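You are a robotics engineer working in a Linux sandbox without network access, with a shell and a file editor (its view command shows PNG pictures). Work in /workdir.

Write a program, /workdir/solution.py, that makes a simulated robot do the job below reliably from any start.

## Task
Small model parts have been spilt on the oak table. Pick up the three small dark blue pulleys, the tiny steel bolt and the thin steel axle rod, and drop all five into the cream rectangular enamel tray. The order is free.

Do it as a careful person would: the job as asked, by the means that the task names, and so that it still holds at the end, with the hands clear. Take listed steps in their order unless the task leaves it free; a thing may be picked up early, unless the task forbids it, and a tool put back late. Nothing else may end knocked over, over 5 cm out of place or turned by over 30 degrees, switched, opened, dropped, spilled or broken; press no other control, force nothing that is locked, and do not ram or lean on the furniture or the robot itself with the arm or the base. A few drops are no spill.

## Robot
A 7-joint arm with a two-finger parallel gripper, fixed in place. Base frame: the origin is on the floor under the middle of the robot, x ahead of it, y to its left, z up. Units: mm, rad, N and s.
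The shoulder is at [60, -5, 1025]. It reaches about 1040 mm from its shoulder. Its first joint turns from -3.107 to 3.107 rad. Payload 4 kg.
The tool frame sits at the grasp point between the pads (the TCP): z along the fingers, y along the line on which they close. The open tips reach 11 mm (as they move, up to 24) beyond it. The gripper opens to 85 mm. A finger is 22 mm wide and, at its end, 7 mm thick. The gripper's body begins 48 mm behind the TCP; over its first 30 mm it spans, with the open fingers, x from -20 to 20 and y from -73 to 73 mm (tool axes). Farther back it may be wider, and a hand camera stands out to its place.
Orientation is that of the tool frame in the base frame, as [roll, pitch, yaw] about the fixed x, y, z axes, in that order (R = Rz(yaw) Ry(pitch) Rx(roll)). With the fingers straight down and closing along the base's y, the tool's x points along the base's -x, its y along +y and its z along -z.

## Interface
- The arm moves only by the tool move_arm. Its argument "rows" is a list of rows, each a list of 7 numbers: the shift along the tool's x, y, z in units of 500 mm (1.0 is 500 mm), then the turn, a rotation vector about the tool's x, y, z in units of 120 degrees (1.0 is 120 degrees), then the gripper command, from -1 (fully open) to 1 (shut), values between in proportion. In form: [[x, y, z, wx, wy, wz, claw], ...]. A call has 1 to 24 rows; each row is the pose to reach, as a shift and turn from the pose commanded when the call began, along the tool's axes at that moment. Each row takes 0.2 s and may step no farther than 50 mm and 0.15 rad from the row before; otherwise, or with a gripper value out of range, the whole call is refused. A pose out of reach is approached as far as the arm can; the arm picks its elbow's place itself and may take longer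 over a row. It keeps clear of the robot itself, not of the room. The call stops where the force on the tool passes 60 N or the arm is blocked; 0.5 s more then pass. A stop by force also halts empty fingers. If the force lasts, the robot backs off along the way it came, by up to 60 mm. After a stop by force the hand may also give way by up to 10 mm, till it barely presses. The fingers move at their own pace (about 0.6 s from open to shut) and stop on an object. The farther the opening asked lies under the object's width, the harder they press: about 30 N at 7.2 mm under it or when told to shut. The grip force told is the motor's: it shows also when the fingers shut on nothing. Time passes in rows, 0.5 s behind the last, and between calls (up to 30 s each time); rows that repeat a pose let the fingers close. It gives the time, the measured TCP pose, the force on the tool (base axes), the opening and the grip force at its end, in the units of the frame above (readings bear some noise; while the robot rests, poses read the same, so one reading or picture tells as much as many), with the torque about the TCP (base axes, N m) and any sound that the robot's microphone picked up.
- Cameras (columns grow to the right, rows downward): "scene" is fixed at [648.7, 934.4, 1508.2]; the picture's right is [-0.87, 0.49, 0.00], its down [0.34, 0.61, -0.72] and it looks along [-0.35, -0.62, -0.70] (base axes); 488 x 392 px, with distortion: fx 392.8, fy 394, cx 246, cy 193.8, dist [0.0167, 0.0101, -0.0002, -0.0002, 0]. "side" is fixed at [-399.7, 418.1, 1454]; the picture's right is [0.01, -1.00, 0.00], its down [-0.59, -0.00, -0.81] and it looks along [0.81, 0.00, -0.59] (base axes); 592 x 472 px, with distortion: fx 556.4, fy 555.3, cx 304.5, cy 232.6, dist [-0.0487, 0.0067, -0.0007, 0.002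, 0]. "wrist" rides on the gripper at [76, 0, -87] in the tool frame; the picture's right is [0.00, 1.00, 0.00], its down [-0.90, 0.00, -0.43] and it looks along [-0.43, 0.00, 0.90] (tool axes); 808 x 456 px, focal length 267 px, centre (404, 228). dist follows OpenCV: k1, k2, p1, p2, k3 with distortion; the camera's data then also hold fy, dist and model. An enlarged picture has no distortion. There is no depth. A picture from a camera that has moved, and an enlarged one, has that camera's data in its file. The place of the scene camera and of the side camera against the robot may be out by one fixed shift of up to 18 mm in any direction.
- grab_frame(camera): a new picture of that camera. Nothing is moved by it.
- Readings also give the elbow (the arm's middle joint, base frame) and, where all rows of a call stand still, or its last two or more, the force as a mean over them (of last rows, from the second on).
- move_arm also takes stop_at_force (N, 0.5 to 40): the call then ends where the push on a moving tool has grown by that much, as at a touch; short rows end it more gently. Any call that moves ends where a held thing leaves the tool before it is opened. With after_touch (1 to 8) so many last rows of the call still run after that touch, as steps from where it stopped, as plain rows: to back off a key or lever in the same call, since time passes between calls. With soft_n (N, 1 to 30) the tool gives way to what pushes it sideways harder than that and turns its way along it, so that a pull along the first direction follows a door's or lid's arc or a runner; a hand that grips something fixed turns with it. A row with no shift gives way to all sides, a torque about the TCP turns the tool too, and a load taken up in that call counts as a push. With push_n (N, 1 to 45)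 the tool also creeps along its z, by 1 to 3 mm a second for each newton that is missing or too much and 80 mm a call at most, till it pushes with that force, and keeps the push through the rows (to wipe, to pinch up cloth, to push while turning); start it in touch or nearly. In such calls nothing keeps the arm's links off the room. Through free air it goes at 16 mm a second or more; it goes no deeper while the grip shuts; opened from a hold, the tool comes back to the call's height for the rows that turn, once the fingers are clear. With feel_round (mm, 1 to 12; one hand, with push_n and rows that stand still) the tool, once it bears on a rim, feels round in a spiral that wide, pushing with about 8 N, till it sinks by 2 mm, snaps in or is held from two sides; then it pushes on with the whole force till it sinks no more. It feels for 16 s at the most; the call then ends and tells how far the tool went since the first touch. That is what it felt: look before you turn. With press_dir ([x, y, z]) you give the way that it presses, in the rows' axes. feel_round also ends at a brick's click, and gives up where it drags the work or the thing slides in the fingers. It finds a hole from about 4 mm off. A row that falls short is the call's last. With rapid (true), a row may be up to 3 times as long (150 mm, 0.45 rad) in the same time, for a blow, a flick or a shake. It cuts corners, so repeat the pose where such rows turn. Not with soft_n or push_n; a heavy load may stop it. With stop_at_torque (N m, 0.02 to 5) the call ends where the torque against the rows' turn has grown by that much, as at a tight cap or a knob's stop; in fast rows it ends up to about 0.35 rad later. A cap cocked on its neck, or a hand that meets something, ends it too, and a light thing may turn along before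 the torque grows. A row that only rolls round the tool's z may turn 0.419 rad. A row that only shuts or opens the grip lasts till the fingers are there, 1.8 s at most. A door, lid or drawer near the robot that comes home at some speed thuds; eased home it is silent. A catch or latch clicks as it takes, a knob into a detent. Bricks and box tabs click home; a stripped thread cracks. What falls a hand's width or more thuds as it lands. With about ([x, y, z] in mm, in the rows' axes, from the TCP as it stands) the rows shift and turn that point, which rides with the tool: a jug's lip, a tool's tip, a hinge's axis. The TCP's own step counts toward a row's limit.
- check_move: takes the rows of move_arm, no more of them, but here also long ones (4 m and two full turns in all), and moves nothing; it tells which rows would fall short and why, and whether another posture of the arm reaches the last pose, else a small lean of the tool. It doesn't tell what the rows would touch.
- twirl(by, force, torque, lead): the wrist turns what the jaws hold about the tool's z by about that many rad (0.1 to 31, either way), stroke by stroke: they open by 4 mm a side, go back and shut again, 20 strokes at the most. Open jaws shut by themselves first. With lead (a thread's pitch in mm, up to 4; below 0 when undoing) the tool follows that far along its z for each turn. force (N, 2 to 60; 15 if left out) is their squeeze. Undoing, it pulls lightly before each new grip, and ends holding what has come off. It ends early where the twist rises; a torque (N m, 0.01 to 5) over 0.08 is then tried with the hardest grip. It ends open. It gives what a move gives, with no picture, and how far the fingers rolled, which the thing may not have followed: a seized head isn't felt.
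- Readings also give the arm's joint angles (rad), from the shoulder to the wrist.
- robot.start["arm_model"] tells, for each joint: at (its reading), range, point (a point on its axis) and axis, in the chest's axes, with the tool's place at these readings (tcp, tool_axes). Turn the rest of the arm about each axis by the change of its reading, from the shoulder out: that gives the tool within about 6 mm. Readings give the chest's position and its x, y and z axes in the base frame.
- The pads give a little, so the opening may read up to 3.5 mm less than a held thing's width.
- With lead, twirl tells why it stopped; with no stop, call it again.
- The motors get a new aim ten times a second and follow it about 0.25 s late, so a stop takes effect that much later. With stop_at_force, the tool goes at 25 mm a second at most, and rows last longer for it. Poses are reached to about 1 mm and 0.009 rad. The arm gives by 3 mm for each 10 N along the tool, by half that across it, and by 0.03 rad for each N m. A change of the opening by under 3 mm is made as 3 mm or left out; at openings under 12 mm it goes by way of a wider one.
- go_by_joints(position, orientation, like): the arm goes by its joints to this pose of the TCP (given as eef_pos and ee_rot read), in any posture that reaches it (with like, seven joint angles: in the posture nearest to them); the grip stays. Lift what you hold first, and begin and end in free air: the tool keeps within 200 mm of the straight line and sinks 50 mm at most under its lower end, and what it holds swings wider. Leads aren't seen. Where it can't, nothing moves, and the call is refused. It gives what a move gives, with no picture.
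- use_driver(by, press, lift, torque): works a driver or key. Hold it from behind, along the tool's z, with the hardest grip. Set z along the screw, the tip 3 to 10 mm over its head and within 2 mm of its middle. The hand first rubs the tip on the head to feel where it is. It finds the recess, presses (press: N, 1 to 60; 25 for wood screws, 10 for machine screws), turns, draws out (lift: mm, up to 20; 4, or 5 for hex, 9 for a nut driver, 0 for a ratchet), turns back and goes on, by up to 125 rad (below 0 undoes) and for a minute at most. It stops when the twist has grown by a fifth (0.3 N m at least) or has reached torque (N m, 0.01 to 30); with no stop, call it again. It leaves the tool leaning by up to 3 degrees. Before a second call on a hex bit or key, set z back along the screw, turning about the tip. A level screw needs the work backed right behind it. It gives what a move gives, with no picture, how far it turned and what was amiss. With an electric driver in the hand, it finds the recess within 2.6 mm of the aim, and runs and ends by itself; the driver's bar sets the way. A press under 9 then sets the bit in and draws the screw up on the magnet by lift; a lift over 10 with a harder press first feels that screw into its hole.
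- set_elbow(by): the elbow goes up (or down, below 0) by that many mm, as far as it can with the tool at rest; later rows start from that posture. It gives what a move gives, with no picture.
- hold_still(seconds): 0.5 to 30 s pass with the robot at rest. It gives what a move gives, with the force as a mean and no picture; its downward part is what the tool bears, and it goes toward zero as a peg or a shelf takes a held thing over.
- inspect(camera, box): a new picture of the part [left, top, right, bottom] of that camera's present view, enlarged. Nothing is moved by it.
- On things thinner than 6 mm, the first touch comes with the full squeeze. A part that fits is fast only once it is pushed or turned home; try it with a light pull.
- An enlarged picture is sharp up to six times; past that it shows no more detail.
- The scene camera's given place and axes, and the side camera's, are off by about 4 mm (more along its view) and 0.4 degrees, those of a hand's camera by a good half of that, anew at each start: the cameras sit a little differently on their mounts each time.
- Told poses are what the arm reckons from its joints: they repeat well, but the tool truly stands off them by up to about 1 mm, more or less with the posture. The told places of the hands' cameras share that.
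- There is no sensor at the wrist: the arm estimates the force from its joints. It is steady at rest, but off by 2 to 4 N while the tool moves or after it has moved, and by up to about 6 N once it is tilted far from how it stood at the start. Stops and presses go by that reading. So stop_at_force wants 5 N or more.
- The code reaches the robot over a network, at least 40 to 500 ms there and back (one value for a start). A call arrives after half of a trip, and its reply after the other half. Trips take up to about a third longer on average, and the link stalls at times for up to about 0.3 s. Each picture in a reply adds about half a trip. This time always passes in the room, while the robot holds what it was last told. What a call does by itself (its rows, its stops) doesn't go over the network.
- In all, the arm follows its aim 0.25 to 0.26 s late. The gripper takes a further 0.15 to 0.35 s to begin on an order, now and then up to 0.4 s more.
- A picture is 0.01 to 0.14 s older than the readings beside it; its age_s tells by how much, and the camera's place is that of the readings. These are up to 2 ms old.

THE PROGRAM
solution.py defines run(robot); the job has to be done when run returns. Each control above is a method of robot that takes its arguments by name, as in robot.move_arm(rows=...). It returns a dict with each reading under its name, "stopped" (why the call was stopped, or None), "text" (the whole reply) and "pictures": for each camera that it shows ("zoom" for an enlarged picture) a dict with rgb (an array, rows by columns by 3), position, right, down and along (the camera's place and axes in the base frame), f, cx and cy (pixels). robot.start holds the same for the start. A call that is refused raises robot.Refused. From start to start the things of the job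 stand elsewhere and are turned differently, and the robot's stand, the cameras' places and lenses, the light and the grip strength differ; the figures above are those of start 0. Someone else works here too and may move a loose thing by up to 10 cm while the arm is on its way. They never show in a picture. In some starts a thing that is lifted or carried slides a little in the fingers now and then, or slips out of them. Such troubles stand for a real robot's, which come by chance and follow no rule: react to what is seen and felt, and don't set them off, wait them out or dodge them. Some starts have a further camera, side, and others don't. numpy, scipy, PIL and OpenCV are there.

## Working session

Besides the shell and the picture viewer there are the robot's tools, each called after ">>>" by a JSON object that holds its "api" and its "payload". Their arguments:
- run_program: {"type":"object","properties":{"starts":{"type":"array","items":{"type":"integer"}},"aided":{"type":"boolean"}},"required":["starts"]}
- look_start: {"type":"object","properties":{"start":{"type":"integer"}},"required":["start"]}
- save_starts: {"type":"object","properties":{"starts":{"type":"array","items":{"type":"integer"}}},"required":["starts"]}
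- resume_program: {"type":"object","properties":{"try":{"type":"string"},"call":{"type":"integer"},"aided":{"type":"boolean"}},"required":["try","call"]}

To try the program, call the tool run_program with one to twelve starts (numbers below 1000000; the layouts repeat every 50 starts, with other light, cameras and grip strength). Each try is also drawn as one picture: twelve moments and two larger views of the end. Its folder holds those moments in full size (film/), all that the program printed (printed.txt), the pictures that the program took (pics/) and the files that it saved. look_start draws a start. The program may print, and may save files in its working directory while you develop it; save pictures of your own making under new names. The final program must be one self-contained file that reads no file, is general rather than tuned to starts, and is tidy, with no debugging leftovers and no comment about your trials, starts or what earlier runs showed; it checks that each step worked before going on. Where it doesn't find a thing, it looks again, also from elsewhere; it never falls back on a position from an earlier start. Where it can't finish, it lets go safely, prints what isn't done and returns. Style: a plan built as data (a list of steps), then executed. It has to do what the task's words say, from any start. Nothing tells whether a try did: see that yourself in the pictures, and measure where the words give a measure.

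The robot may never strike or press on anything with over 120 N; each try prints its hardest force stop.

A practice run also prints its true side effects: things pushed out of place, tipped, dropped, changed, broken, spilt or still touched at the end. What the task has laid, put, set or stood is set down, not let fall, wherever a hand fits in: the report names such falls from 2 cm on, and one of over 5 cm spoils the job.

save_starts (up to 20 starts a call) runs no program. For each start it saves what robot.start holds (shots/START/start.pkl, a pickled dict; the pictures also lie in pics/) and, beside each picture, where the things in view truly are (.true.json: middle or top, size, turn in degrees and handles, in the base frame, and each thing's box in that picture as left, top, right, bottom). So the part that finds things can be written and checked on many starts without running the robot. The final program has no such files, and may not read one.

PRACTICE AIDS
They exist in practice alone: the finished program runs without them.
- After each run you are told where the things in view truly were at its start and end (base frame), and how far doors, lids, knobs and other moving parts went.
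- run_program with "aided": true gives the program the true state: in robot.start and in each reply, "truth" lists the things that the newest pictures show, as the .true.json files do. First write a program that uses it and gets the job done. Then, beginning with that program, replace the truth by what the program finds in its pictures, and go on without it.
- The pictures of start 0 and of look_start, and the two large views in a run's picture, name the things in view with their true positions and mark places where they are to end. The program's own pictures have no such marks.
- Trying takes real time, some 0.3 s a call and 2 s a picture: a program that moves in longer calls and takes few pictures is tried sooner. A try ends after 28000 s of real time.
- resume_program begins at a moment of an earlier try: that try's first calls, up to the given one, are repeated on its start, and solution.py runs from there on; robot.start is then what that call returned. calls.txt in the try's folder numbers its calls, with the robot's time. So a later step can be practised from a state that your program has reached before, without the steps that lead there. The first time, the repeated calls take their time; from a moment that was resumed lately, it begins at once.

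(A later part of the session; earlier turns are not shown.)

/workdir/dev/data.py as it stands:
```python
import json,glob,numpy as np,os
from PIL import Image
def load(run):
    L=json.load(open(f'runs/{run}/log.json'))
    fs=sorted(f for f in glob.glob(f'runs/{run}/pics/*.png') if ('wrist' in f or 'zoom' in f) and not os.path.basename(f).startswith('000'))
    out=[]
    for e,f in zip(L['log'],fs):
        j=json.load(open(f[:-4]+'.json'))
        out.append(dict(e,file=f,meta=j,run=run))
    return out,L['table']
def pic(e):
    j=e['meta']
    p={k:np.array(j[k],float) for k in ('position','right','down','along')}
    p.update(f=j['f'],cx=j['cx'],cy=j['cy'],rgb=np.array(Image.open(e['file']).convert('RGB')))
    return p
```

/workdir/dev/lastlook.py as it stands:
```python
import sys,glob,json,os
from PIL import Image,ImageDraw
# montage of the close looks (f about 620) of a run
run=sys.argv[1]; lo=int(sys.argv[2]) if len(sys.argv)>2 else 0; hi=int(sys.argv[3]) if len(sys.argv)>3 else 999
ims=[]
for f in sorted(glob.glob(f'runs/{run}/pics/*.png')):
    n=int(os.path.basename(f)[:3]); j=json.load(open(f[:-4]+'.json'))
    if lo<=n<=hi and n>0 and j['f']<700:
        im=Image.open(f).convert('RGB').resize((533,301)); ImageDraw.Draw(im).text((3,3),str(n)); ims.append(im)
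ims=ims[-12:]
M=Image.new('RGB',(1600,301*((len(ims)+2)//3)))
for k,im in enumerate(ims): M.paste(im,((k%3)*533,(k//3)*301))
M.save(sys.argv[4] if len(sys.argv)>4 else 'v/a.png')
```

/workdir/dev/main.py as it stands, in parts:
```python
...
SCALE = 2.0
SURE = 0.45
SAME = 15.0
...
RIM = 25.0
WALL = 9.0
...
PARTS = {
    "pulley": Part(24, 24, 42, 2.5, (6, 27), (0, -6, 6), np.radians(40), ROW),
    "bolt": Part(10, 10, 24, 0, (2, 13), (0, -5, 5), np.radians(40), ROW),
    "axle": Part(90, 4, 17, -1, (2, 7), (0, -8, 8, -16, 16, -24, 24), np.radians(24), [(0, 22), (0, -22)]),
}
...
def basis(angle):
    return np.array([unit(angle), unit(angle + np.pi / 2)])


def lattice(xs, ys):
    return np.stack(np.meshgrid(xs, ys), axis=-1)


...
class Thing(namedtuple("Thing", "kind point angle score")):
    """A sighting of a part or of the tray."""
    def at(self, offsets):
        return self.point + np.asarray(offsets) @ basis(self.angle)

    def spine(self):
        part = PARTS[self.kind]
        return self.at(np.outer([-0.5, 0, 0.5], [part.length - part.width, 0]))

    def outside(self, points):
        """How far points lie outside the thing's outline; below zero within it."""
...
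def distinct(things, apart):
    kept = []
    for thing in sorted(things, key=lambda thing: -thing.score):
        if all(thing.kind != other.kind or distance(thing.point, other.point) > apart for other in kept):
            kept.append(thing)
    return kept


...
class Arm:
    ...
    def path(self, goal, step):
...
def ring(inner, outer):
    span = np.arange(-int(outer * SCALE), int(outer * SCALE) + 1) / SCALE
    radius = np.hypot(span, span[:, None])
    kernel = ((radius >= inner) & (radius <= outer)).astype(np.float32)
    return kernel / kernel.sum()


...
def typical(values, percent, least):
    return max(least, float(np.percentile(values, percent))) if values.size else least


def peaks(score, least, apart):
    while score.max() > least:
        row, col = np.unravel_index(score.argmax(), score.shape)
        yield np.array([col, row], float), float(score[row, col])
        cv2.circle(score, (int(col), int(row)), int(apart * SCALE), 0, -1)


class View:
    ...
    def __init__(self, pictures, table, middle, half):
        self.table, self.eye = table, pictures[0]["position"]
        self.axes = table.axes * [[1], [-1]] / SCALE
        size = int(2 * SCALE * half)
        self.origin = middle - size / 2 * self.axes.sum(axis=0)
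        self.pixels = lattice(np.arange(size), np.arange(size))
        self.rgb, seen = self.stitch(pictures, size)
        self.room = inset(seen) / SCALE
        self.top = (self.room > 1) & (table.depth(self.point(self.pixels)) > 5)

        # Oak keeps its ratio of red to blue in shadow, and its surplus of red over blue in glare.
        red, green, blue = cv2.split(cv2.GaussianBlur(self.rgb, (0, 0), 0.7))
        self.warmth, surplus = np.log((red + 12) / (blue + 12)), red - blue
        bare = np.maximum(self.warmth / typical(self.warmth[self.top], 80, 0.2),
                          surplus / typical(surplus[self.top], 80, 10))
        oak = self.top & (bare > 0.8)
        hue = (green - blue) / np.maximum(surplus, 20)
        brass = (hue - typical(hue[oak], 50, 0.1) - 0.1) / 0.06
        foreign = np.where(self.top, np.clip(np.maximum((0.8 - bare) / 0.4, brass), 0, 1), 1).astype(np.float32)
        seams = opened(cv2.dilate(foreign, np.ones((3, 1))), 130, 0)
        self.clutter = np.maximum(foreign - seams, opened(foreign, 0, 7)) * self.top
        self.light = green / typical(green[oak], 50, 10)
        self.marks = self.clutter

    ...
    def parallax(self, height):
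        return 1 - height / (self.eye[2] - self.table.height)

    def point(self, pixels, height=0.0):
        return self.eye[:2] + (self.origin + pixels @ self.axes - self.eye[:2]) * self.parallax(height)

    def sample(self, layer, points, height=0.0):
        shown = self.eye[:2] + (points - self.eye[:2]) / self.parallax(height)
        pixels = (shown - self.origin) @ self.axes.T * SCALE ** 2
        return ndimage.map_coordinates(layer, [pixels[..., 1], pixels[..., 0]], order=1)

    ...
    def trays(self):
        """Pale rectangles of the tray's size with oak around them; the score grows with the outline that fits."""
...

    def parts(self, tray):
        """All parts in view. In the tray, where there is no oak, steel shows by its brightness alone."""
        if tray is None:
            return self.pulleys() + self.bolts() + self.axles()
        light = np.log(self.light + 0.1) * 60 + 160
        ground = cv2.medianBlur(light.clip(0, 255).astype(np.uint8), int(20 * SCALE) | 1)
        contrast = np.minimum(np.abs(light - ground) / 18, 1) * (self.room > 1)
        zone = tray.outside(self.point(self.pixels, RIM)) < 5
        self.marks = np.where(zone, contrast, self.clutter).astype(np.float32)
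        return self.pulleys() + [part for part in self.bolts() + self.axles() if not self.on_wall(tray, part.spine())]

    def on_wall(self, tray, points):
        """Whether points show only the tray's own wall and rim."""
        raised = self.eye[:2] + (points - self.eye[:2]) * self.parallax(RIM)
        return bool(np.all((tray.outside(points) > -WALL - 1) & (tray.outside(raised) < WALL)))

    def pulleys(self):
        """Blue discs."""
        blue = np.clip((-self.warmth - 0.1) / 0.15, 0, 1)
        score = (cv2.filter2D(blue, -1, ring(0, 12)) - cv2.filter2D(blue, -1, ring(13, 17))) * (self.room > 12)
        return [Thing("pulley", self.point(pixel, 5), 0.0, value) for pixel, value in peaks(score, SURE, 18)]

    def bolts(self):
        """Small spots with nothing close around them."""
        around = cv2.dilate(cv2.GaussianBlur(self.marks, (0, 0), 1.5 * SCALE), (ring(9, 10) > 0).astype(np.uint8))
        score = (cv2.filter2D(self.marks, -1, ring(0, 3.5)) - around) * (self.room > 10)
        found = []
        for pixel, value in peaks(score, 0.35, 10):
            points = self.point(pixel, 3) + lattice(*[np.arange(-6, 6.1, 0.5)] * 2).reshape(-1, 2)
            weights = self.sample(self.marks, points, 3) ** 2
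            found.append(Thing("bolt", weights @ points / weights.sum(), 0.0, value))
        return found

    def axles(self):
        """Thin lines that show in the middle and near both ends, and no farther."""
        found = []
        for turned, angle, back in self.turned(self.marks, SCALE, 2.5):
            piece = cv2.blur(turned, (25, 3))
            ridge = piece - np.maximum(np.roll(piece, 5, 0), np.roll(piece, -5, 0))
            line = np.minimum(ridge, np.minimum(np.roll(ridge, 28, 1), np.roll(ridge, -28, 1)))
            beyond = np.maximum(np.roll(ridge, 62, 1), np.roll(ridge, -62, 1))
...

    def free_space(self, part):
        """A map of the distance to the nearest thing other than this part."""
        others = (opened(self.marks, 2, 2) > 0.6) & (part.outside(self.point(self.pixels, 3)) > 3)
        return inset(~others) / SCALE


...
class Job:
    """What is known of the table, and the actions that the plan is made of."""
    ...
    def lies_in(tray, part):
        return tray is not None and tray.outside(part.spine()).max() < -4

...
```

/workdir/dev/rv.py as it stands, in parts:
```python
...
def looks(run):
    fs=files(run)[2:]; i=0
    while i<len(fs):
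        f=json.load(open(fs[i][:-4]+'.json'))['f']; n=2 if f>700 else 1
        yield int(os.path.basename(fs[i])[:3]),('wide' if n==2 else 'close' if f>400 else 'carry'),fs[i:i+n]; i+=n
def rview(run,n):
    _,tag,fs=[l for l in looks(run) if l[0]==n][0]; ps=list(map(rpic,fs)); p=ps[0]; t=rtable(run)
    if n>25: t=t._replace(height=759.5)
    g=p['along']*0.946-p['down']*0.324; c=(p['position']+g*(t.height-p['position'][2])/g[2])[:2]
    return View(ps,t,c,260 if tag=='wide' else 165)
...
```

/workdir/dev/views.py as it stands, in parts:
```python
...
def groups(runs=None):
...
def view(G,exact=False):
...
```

View /workdir/v/a.png

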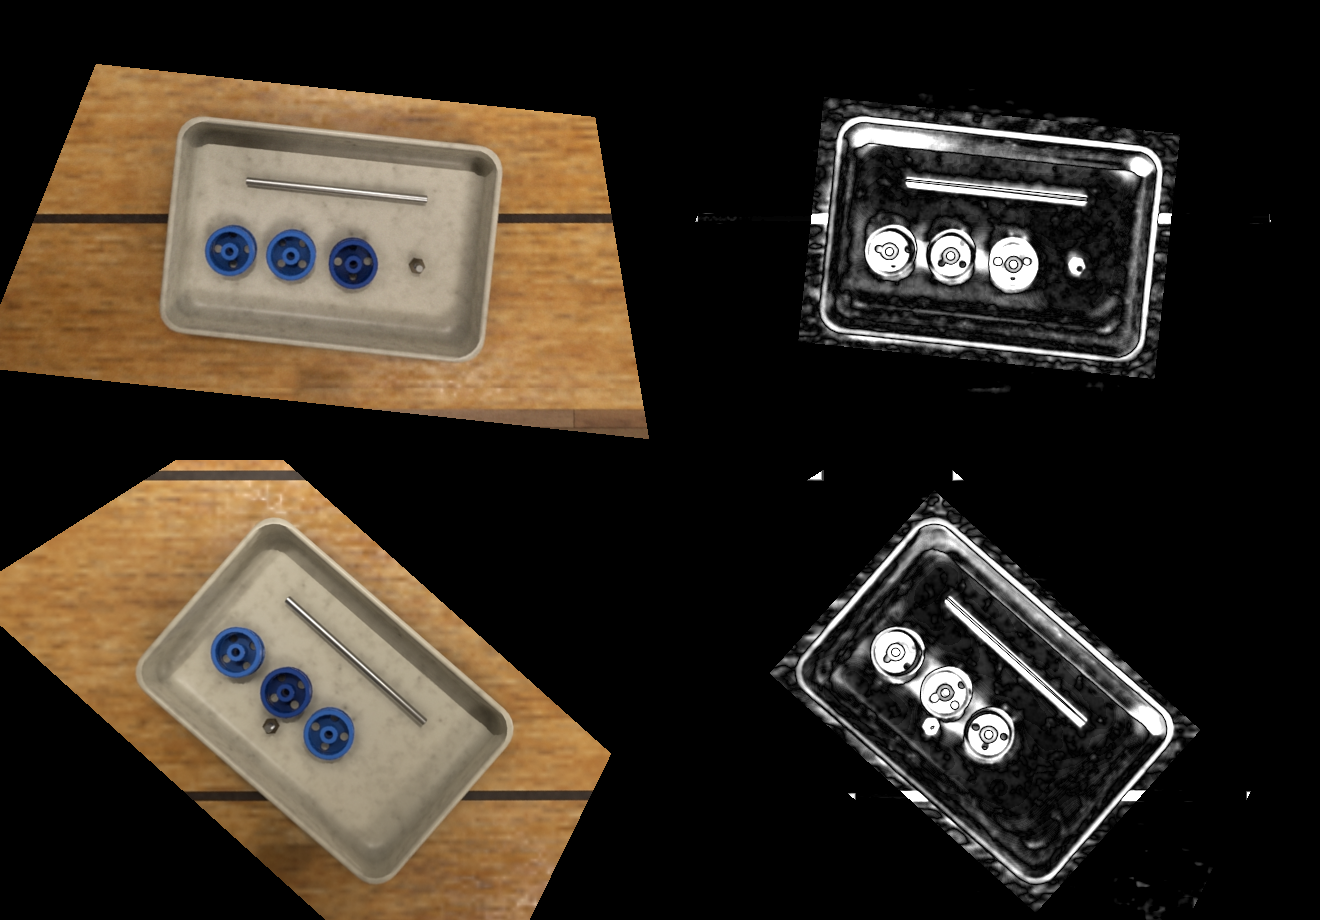

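```bash
cd /workdir && cat > /tmp/x.py <<'E'
import sys; sys.path.insert(0,'/workdir/dev')
from rv import *
v=rview('012_start14',131); tr=v.trays()[0]; v.parts(tr)
print(v.axles())
for turned, angle, back in v.turned(v.marks, SCALE, 2.5):
    if abs(np.sin(angle-tr.angle))>0.1: continue
    piece = cv2.blur(turned, (25, 3))
    ridge = piece - np.maximum(np.roll(piece, 5, 0), np.roll(piece, -5, 0))
    line = np.minimum(ridge, np.minimum(np.roll(ridge, 28, 1), np.roll(ridge, -28, 1)))
    beyond = np.maximum(np.roll(ridge, 62, 1), np.roll(ridge, -62, 1))
    s=(line - np.maximum(beyond, 0)).astype(np.float32)
    for px,val in peaks(s,0.2,15): 
        print(round(np.degrees(angle)), ((v.point(back@[*px,1],2)-tr.point)@basis(tr.angle).T).round(), round(val,2))
print([ (n,t) for n,t,f in looks('012_start7')])
E
python3 /tmp/x.py; python3 dev/lastlook.py 012_start7 90 190
```

```text
[Thing(kind='axle', point=array([601.4086756 , 273.68936034]), angle=np.float64(-0.8793523167657251), score=0.5808485150337219), Thing(kind='axle', point=array([596.53690907, 192.01310653]), angle=np.float64(-2.4826761182956685), score=0.49184319376945496), Thing(kind='axle', point=array([494.08050643, 237.05470164]), angle=np.float64(-0.8592031006457527), score=0.4689510762691498)]
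-47 [-19. -57.] 0.47
-47 [ 0. 20.] 0.34
-47 [ 19. -57.] 0.28
-47 [19. 49.] 0.22
-50 [21. 49.] 0.58
-50 [-5. 21.] 0.42
-50 [-31.  41.] 0.25
-50 [-10. -56.] 0.25
-52 [29. 49.] 0.5
-52 [ 17. -56.] 0.4
-52 [ 9. 21.] 0.32
-52 [-37. -57.] 0.28
-55 [-45. -57.] 0.25
-55 [-14.  41.] 0.2
[(9, 'wide'), (12, 'wide'), (16, 'wide'), (20, 'wide'), (25, 'close'), (27, 'close'), (40, 'carry'), (44, 'close'), (47, 'wide'), (50, 'close'), (58, 'close'), (61, 'close'), (72, 'carry'), (80, 'close'), (83, 'close'), (94, 'carry'), (101, 'close'), (104, 'close'), (118, 'close'), (121, 'close'), (123, 'wide'), (126, 'wide'), (130, 'wide'), (133, 'wide'), (137, 'wide'), (140, 'wide'), (143, 'wide'), (147, 'wide'), (150, 'wide'), (153, 'wide'), (157, 'wide'), (160, 'close'), (162, 'wide'), (166, 'wide'), (169, 'close'), (171, 'close'), (173, 'close'), (177, 'close'), (189, 'close'), (191, 'close'), (202, 'carry'), (209, 'close'), (211, 'wide'), (214, 'wide'), (218, 'wide'), (221, 'wide'), (224, 'wide'), (227, 'wide'), (231, 'wide'), (234, 'wide'), (237, 'wide'), (240, 'wide'), (244, 'wide'), (247, 'wide'), (250, 'close'), (252, 'wide'), (255, 'close'), (257, 'close'), (260, 'close')]
```

View /workdir/v/a.png

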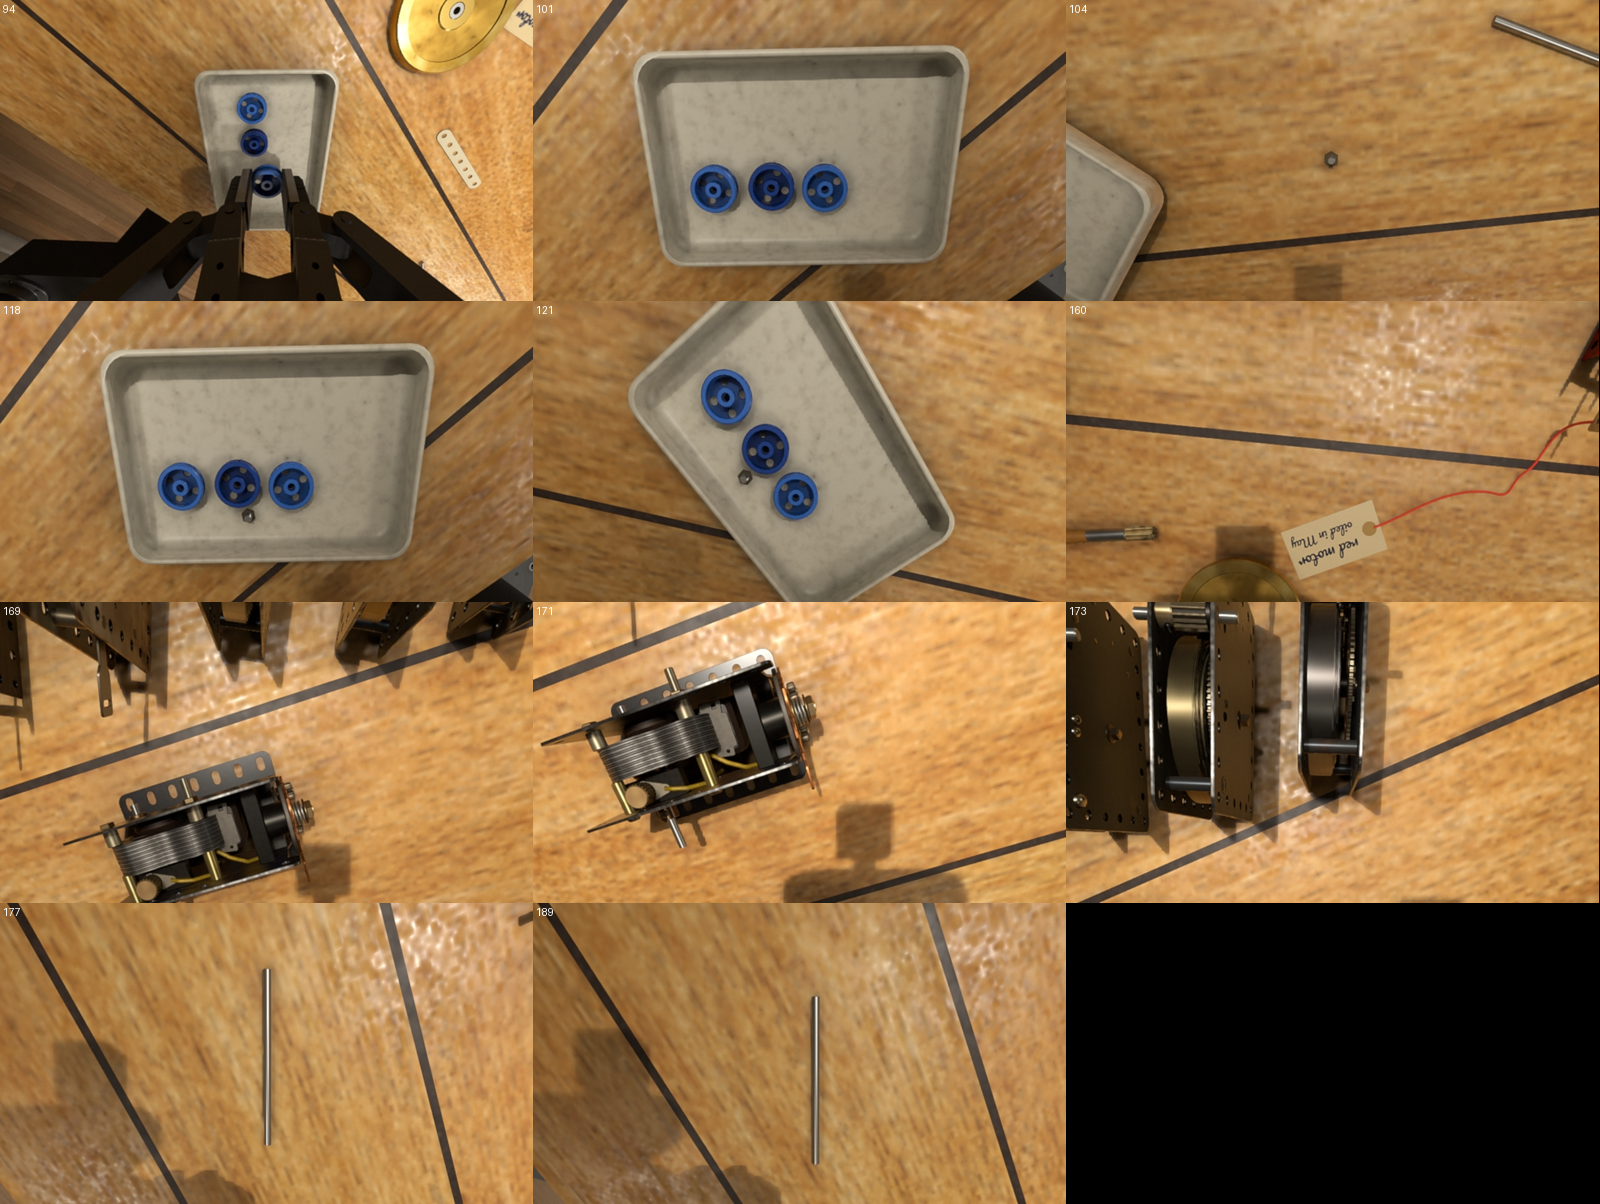

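```bash
cd /workdir && ls runs/012_start6; sed -n 175,190p runs/012_start7/calls.txt | cut -c1-260; for r in 011_start0 011_start2 012_start6 012_start13 012_start16; do echo $r; cat runs/$r/printed.txt; done
```

```text
calls.txt
film
film.png
pics
printed.txt
solution.py
175 312.4 s move_arm
176 312.7 s inspect
177 313.0 s inspect
178 316.9 s move_arm
179 317.1 s inspect
180 317.4 s inspect
181 321.6 s move_arm
182 322.0 s inspect
183 322.3 s inspect
184 326.4 s move_arm
185 326.6 s inspect
186 326.9 s inspect
187 330.3 s move_arm
188 330.5 s inspect
189 330.8 s inspect
190 334.4 s move_arm
011_start0
pulley: the fingers did not close on the pulley
axle: the part slipped from the fingers
All five parts are seen lying in the tray.
011_start2
bolt: the part slipped from the fingers
All five parts are seen lying in the tray.
012_start6
pulley: the part slipped from the fingers
bolt: the part slipped from the fingers
axle: the part slipped from the fingers
All five parts are seen lying in the tray.
012_start13
pulley: the fingers did not close on the pulley
pulley: the part slipped from the fingers
axle: the part slipped from the fingers
All five parts are seen lying in the tray.
012_start16
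axle: the part slipped from the fingers
All five parts are seen lying in the tray.
```

```bash
cd /workdir && cp dev/main.py dev/main_v1.py && python3 - <<'E'
s=open('dev/main.py').read()
old=s[s.index('    def parts(self, tray):'):s.index('    def free_space(self, part):')]
new='''    def parts(self, tray):
        """All parts in view. The larger ones are wiped from the map before smaller ones are sought."""
        if tray is not None:
            self.marks = np.where(tray.outside(self.point(self.pixels, RIM)) < 5, self.contrast(), self.clutter)
        marks = self.marks * (1 - self.blue)
        found = self.pulleys()
        found += distinct([axle for axle in self.axles(marks) if not self.on_wall(tray, axle)], 2 * SAME)
        for part in found:
            if part.score > SURE:
                marks *= part.outside(self.point(self.pixels, 4)) > 2
        return found + [bolt for bolt in self.bolts(marks) if not self.on_wall(tray, bolt)]

    def contrast(self):
        """What is lighter or darker than its surroundings: in the tray, steel shows by that alone."""
        light = np.log(self.light + 0.1) * 60 + 160
        neutral = self.pixels.sum(axis=2) % 2 * 255
        ground = np.where(self.blue > 0.3, neutral, light.clip(0, 255)).astype(np.uint8)
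        contrast = np.clip((np.abs(light - cv2.medianBlur(ground, int(20 * SCALE) | 1)) - 4) / 14, 0, 1)
        return cv2.morphologyEx(np.maximum(contrast * (self.room > 1), self.blue), cv2.MORPH_CLOSE, np.ones((3, 3)))

    def on_wall(self, tray, part):
        """Whether a sighting is only the tray's own wall or rim."""
        points = part.spine()
        raised = self.eye[:2] + (points - self.eye[:2]) * self.parallax(RIM)
        return tray is not None and np.all((tray.outside(points) > -WALL - 1) & (tray.outside(raised) < WALL))

    def pulleys(self):
        """Blue discs."""
        score = (cv2.filter2D(self.blue, -1, ring(0, 12)) - cv2.filter2D(self.blue, -1, ring(13, 17))) * (self.room > 12)
        return [Thing("pulley", self.point(pixel, 5), 0.0, value) for pixel, value in peaks(score, SURE, 18 * SCALE)]

    def bolts(self, marks):
        """Small spots with nothing close around them."""
        around = cv2.dilate(cv2.GaussianBlur(marks, (0, 0), 1.5 * SCALE), (ring(9, 10) > 0).astype(np.uint8))
        score = (cv2.filter2D(marks, -1, ring(0, 3.5)) - around) * (self.room > 10)
        for pixel, value in peaks(score, 0.35, 10 * SCALE):
            points = self.point(pixel, 3) + lattice(*[np.arange(-6, 6.1, 0.5)] * 2).reshape(-1, 2)
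            weights = self.sample(marks, points, 3) ** 2
            yield Thing("bolt", weights @ points / weights.sum(), 0.0, value)

    def axles(self, marks):
        """Thin lines that show in the middle and near both ends, and no farther."""
        for turned, angle, back in self.turned(marks, SCALE, 2.5):
            piece = cv2.blur(turned, (25, 3))
            ridge = piece - np.maximum(np.roll(piece, 5, 0), np.roll(piece, -5, 0))
            line = np.minimum(ridge, np.minimum(np.roll(ridge, 28, 1), np.roll(ridge, -28, 1)))
            beyond = np.maximum(np.roll(ridge, 62, 1), np.roll(ridge, -62, 1))
            for pixel, value in peaks(line - np.maximum(beyond, 0), 0.3, SAME):
                axle = self.straightened(Thing("axle", self.point(back @ [*pixel, 1], 2), angle, value), marks)
                if self.sample(self.room, axle.spine()).min() > 7:
                    yield axle

    def straightened(self, axle, marks):
        half = PARTS["axle"].length / 2
        xs, ys = np.arange(-60, 60.1, 0.5), np.arange(-4, 4.1, 0.5)
        strip = self.sample(marks, axle.at(lattice(xs, ys)), 2)
        ridge = strip[4:-4].mean(axis=0) - np.minimum(strip[0], strip[-1])
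        shift = xs[np.convolve(ridge - 0.4 * np.median(ridge), np.abs(xs) < half, "same").argmax()]
        body = np.abs(xs - shift) < half - 3
        middles = ys @ strip / (strip.sum(axis=0) + 1e-6)
        slope, offset = np.polyfit(xs[body] - shift, middles[body], 1, w=np.maximum(ridge[body], 1e-3))
        return axle._replace(point=axle.at([shift, offset]), angle=axle.angle + slope)

'''
s=s.replace(old,new)
s=s.replace("int(apart * SCALE), 0, -1)","int(apart), 0, -1)")
s=s.replace('''        self.warmth, surplus = np.log((red + 12) / (blue + 12)), red - blue
        bare = np.maximum(self.warmth / typical(self.warmth[self.top], 80, 0.2),
                          surplus / typical(surplus[self.top], 80, 10))
''','''        warmth, surplus = np.log((red + 12) / (blue + 12)), red - blue
        bare = np.maximum(warmth / typical(warmth[self.top], 80, 0.2), surplus / typical(surplus[self.top], 80, 10))
''')
s=s.replace('''        self.light = green / typical''','''        self.blue = np.clip((-warmth - 0.1) / 0.15, 0, 1)
        self.light = green / typical''')
open('dev/main.py','w').write(s)
E
python3 dev/rv.py 012_start14:131 012_start7:209; python3 dev/rv.py 012_start7:118 012_start7:121
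```

```text
012_start14:131 tray [550. 259.] -51 1.09
012_start14:131 pulley [510. 287.] 0 0.93
012_start14:131 pulley [529. 264.] 0 0.93
012_start14:131 pulley [548. 240.] 0 0.92
012_start14:131 axle [567. 271.] -50 0.78
012_start14:131 bolt [569. 217.] 0 0.88
012_start7:209 tray [350. 467.] -87 1.11
012_start7:209 pulley [334. 513.] 0 0.89
012_start7:209 pulley [338. 454.] 0 0.89
012_start7:209 pulley [337. 483.] 0 0.89
012_start7:209 axle [372. 469.] -87 0.91
012_start7:209 bolt [320. 477.] 0 0.74
012_start7:118 tray [351. 466.] -87 1.08
012_start7:118 pulley [334. 514.] 0 0.89
012_start7:118 pulley [338. 454.] 0 0.88
012_start7:118 pulley [338. 483.] 0 0.88
012_start7:118 bolt [320. 477.] 0 0.73
012_start7:121 tray [351. 467.] -87 0.81
012_start7:121 pulley [335. 512.] 0 0.91
012_start7:121 pulley [338. 482.] 0 0.89
012_start7:121 pulley [339. 452.] 0 0.88
012_start7:121 bolt [321. 476.] 0 0.82
```

View /workdir/v/a.png

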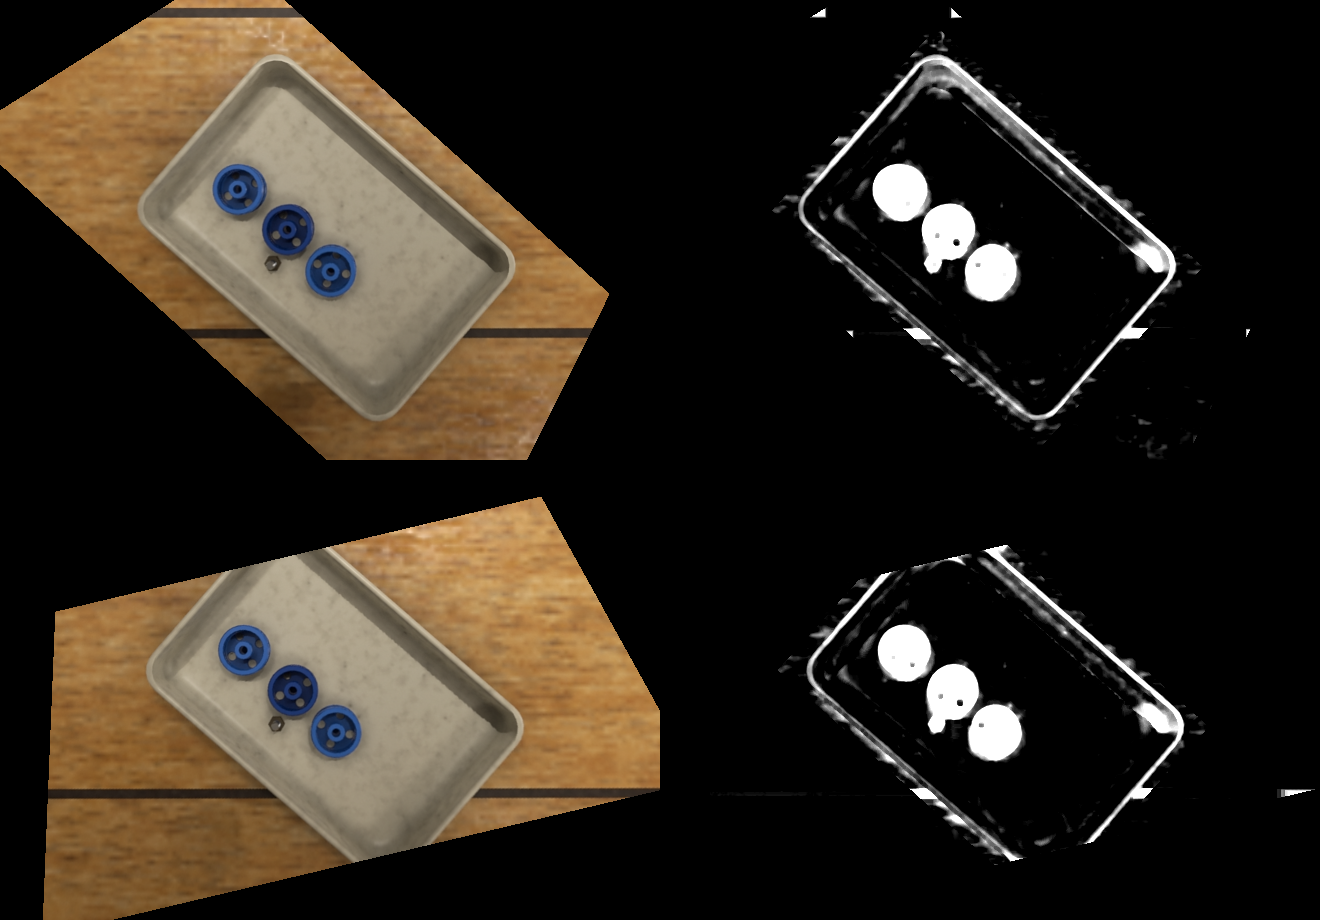

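```bash
cd /workdir && cat > dev/t6.py <<'E'
from rv import *
from multiprocessing import Pool
def work(run):
    out=[]
    for n,tag,fs in looks(run):
        if tag!='close': continue
        v=rview(run,n); tr=v.trays()
        if not tr or tr[0].score<0.9: continue
        t=tr[0]; ps=[p for p in v.parts(t) if t.outside(p.spine()).min()<15]
        out.append(f"{n}:"+''.join(f"{p.kind[0]}{'' if Job.lies_in(t,p) else '!'}{'' if p.kind=='pulley' and p.score>0.8 else int(p.score*100)}" for p in ps))
    return run+' '+' '.join(out)
if __name__=='__main__':
    cv2.setNumThreads(1)
    runs=[os.path.basename(r) for a in sys.argv[1:] for r in sorted(glob.glob(f'/workdir/runs/{a}*'))]
    for l in Pool(2).imap(work,runs): print(l)
E
python3 dev/t6.py 011 012; python3 dev/t5.py
```

```text
011_start0 123:pppb96b36 159:pppa78b95b36
011_start2 23: 46:p 68:pp 91:ppp 105:ppp 125:pppb98 155:pppa75b98
011_start3 25: 49:p 72:pp 94:ppp 115:pppb92 135:pppa88b92
012_start12 24: 110:pppa30b90 130:pppa81a30b91
012_start13 
012_start14 25: 111:pppb88 131:pppa78b87
012_start16 
012_start17 23: 46:p 69:pp 91:ppp 111:pppb80 131:pppa96b80
012_start6 25:b46 49:p71b36 81:pp71b38 102:ppp70b45 138:ppp70b88b40 167:ppp73a70b93b43
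012_start7 25: 50: 58:p 80:ppa!31 101:ppp 118:pppb72 209:pppa91b74
012_start8 89:ppp
209 88.5455756187439
pulley T 201 [0.77 0.8  0.8  0.81 0.81 0.81 0.82 0.82 0.83 0.84] worst err 6.0
pulley F 1 [0.45] worst err 0.0
bolt T 48 [0.48 0.63 0.71 0.73 0.75 0.76 0.77 0.79 0.79 0.8 ] worst err 5.9
bolt F 12 [0.49 0.48 0.47 0.47 0.43 0.42 0.4  0.4  0.38 0.37] worst err 0.0
axle T 36 [0.59 0.6  0.66 0.67 0.7  0.72 0.73 0.73 0.75 0.76] worst err 5.7
axle F 19 [0.66 0.52 0.49 0.45 0.44 0.42 0.37 0.36 0.33 0.33] worst err 0.0
tray T 62 [0.74 0.74 0.74 0.74 0.78 0.78 0.79 0.79 0.79 0.79] worst err 7.9
tray F 3 [0.33 0.29 0.28] worst err 0.0
tray_c T 49 [0.38 0.39 0.39 0.39 0.4  0.4  0.4  0.41 0.41 0.41] worst err 4.1
tray_c F 0 [] worst err 0.0
```

View /workdir/v/a.png

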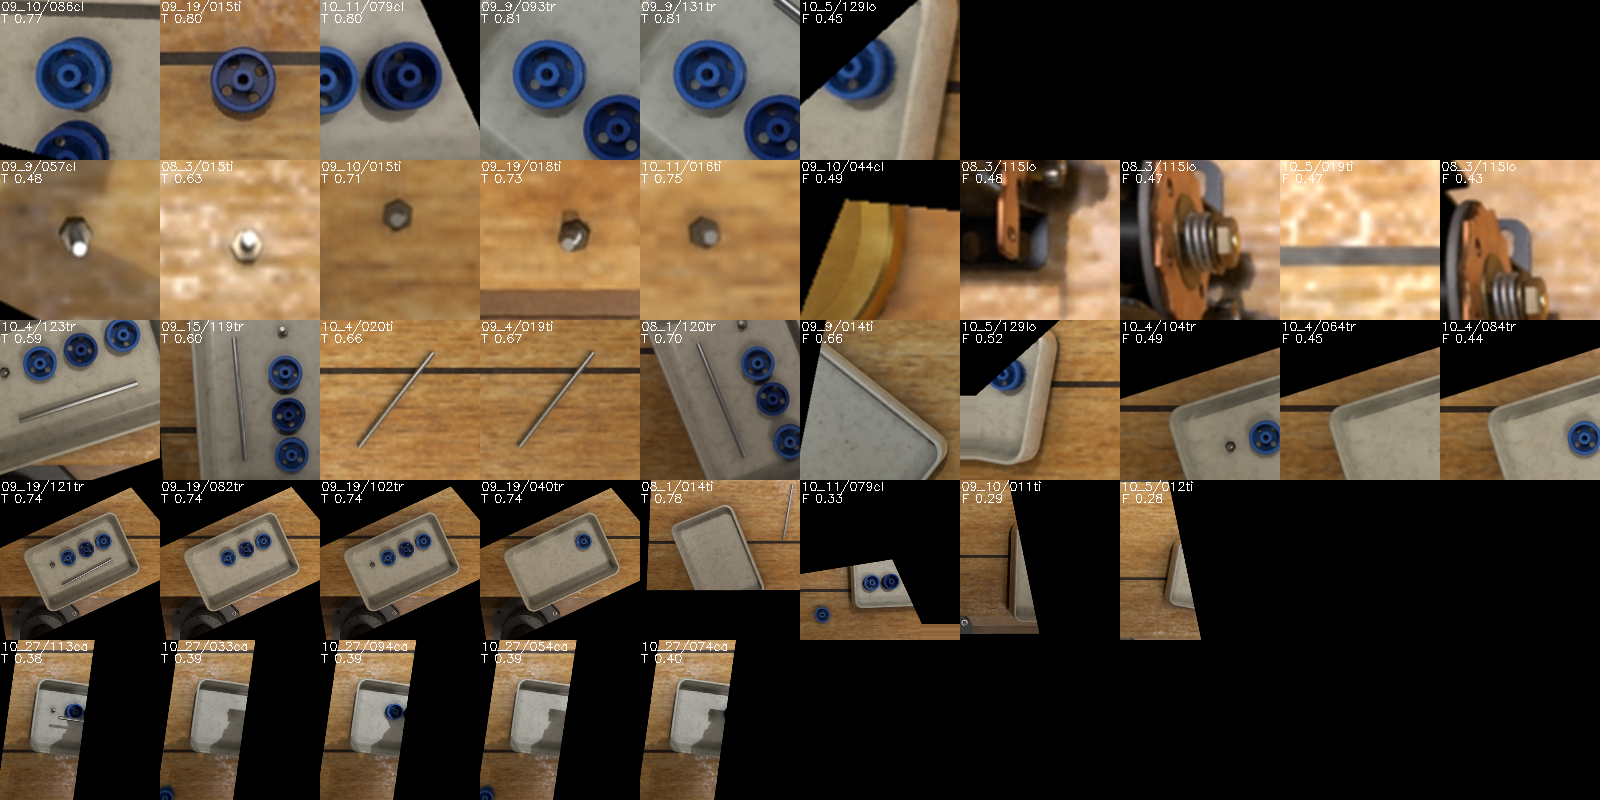

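```bash
cd /workdir && cp v/a.png v/b.png; sed -i 's/score<0.9/score<0.6/' dev/t6.py; python3 dev/t6.py 011_start0 012_start1 012_start8; python3 dev/rv.py 012_start6:25 012_start6:167 011_start0:159;cp v/a.png v/c.png
```

```text
011_start0 23: 46:pb41b35 69:ppb44b35 102:pppb42 123:pppb96b36 159:pppa78b95b36
012_start12 24: 46:p 68:pp 90:ppp 110:pppa30b90 130:pppa81a30b91
012_start13 24:a!30 58:p 95:pp 118:ppp 135:pppb88 166:pppa92b87
012_start14 25: 47:p 70:pp 93:ppp 111:pppb88 131:pppa78b87
012_start16 24: 47:p 69:ppa!34 91:ppp 112:pppb97 144:pppa92b97
012_start17 23: 46:p 69:pp 91:ppp 111:pppb80 131:pppa96b80
012_start8 24: 47:p 70:pp 89:ppp 110:pppb95 151:pppa80b96
012_start6:25 tray [498. 466.] -137 1.12
012_start6:25 bolt [506. 462.] 0 0.46
012_start6:167 tray [498. 467.] -137 1.07
012_start6:167 pulley [502. 487.] 0 0.9
012_start6:167 pulley [455. 446.] 0 0.86
012_start6:167 pulley [524. 507.] 0 0.73
012_start6:167 axle [513. 452.] -137 0.71
012_start6:167 bolt [480. 464.] 0 0.93
012_start6:167 bolt [467. 432.] 0 0.43
011_start0:159 tray [352. 451.] -151 1.01
011_start0:159 pulley [366. 470.] 0 0.92
011_start0:159 pulley [340. 454.] 0 0.89
011_start0:159 pulley [392. 483.] 0 0.87
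011_start0:159 axle [367. 432.] -151 0.78
011_start0:159 bolt [312. 441.] 0 0.96
011_start0:159 bolt [408. 478.] 0 0.36
```

View /workdir/v/c.png

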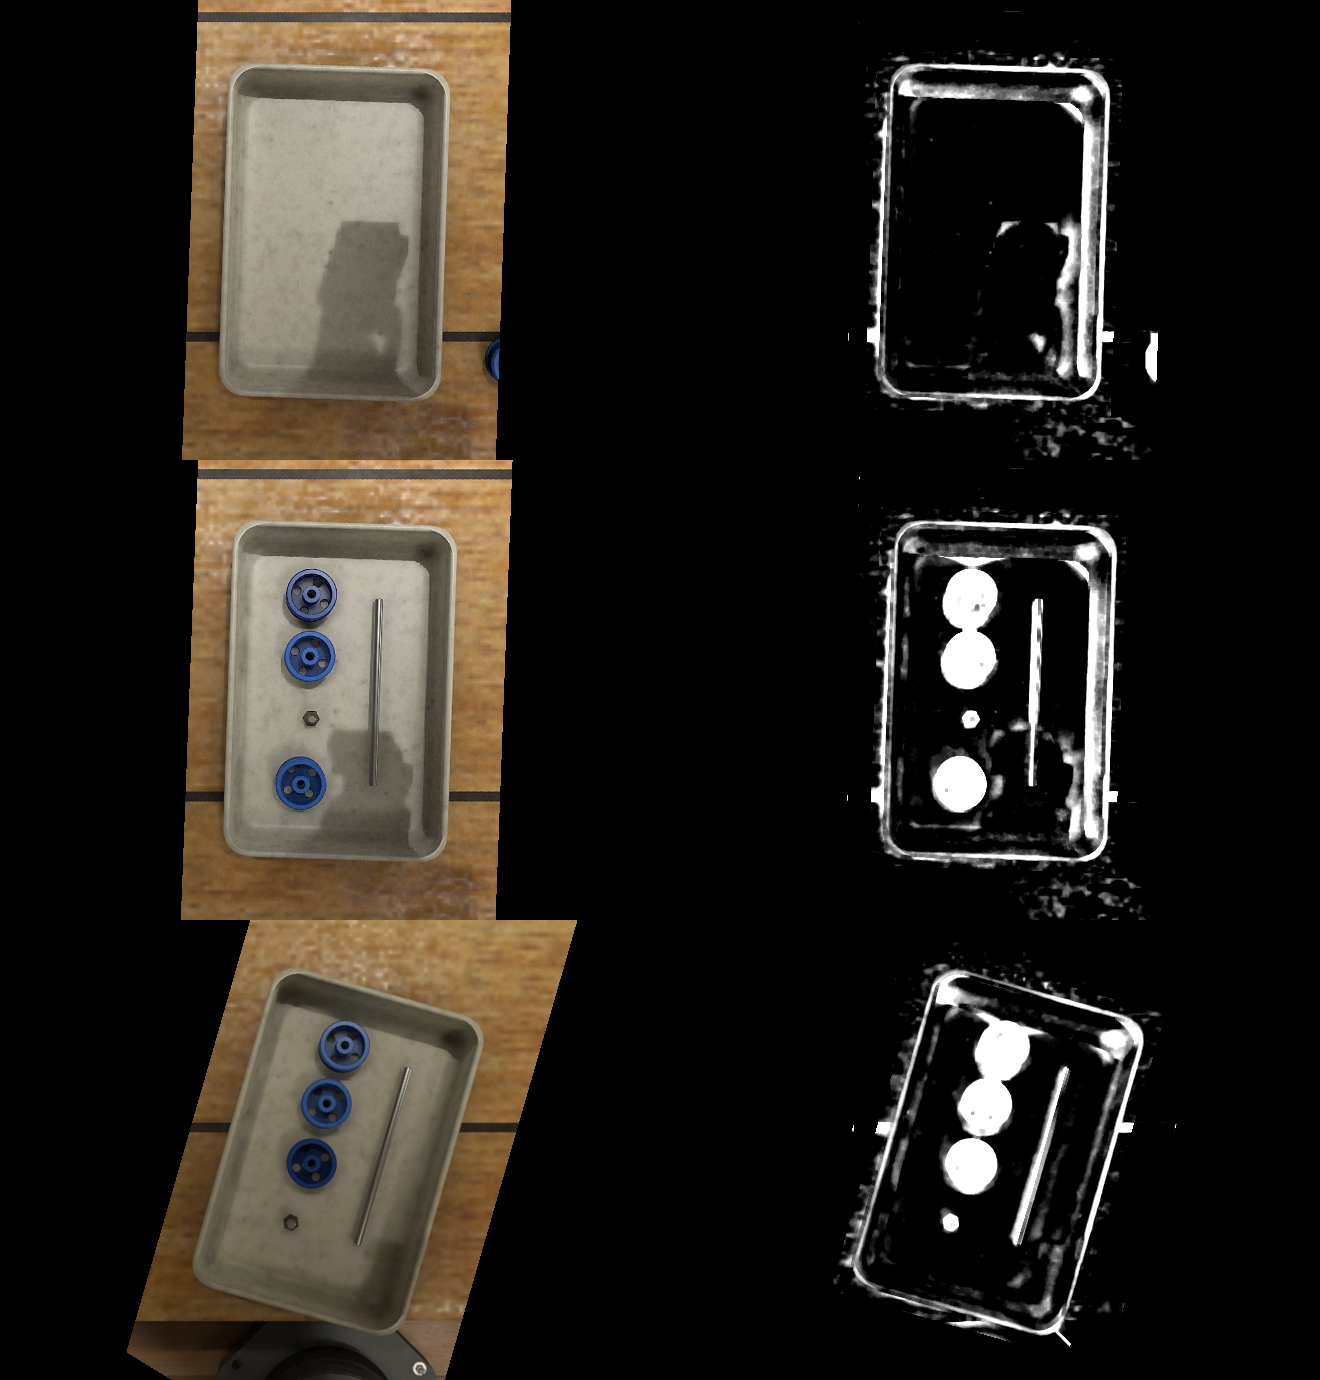

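```bash
cd /workdir && cat dev/views.py | head -50; cat > /tmp/x.py <<'E'
import sys; sys.path.insert(0,'/workdir/dev')
from views import *
ims=[]
for G in groups([]):
    if any(G['id'].startswith(s) for s in ('009_start9/014','010_start5/129','010_start4/104','010_start4/064')):
        v=view(G); tr=[k for k in G['truth'] if 'tray' in k['name']]; t=v.trays()
        print(G['id'],t,tr[0]['centre'] if tr else None, tr[0]['yaw'] if tr else None)
        tray=t[0] if t and t[0].score>SURE else (Thing('tray',np.array(tr[0]['centre'][:2]),np.radians(tr[0]['yaw']),1) if tr else None)
        for p in v.parts(tray):
            if p.kind=='axle' and tray: print(round(p.score,2),((p.spine()-tray.point)@basis(tray.angle).T).round(),tray.outside(p.spine()).round(), tray.outside(v.eye[:2]+(p.spine()-v.eye[:2])*v.parallax(RIM)).round())
E
python3 /tmp/x.py
```

```text
import sys,os,glob; sys.path.insert(0,'/workdir/dev')
from data import *
from main import *
def wrap(a,p): return nearest_turn(a,0,p)
RUNS=[os.path.basename(os.path.dirname(f)) for f in sorted(glob.glob('/workdir/runs/*/log.json')) if '004_' not in f]
def groups(runs=None):
    for run in runs or RUNS:
        E,t=load(run); i=0
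        while i<len(E):
            e=E[i]; n=2 if e['tag'].startswith(('tile','lost')) else 1
            g=E[i:i+n]; i+=n
            if e['tag']=='overview' or len(g)<n: continue
            truth={}
            for x in g:
                for k in x['truth']: truth[(k['name'],tuple(k['centre']))]=k
            yield dict(run=run,tag=e['tag'],g=g,truth=list(truth.values()),table=t,id=run+'/'+os.path.basename(e['file'])[:3])
def view(G,exact=False):
    e=G['g'][0]; t=Table(*G['table']); ps=[pic(x) for x in G['g']]
    if exact or G['tag']!='tile': t=t._replace(height=760.)
    p=ps[0]
    if G['tag'].startswith('carry'):
        c=np.array([k for k in G['truth'] if 'tray' in k['name']][0]['centre'][:2]) if any('tray' in k['name'] for k in G['truth']) else p['position'][:2]
        return View(ps,t,c,200)
    c=np.array(e['centre']) if 'centre' in e else p['position'][:2]
    return View(ps,t,c,260 if len(ps)==2 else 160)
009_start9/014 [Thing(kind='tray', point=array([419.59313293, 386.49825971]), angle=np.float64(-1.480039205691191), score=0.6133765018347538)] [416.0, 386.0, 772.0] -83.0
0.76 [[187. 177.]
 [216. 146.]
 [246. 115.]] [127. 141. 171.] [127. 134. 162.]
0.66 [[-35.  37.]
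 [  8.  38.]
 [ 51.  39.]] [-13. -12. -11.] [-6. -4. -3.]
010_start4/064 [Thing(kind='tray', point=array([493.06635169, 285.2450021 ]), angle=np.float64(2.6703537555513246), score=0.9263182447549883)] [496.0, 285.0, 772.0] 153.0
0.45 [[ 11. -51.]
 [ 54. -53.]
 [ 97. -56.]] [ 1.  3. 22.] [-1.  1. 11.]
010_start4/104 [Thing(kind='tray', point=array([493.05734682, 285.26902314]), angle=np.float64(2.6703537555513246), score=0.9265619077966061)] [496.0, 285.0, 772.0] 153.0
0.49 [[ 11. -51.]
 [ 54. -53.]
 [ 97. -56.]] [ 1.  3. 22.] [-2.  1. 11.]
010_start5/129 [] [503.0, 321.0, 772.0] 125.0
0.86 [[-343.  -57.]
 [-333.  -15.]
 [-323.   27.]] [268. 258. 248.] [266. 256. 247.]
0.52 [[-71. -41.]
 [-71.   2.]
 [-72.  45.]] [-4. -4. -3.] [ 9.  9. 10.]
```

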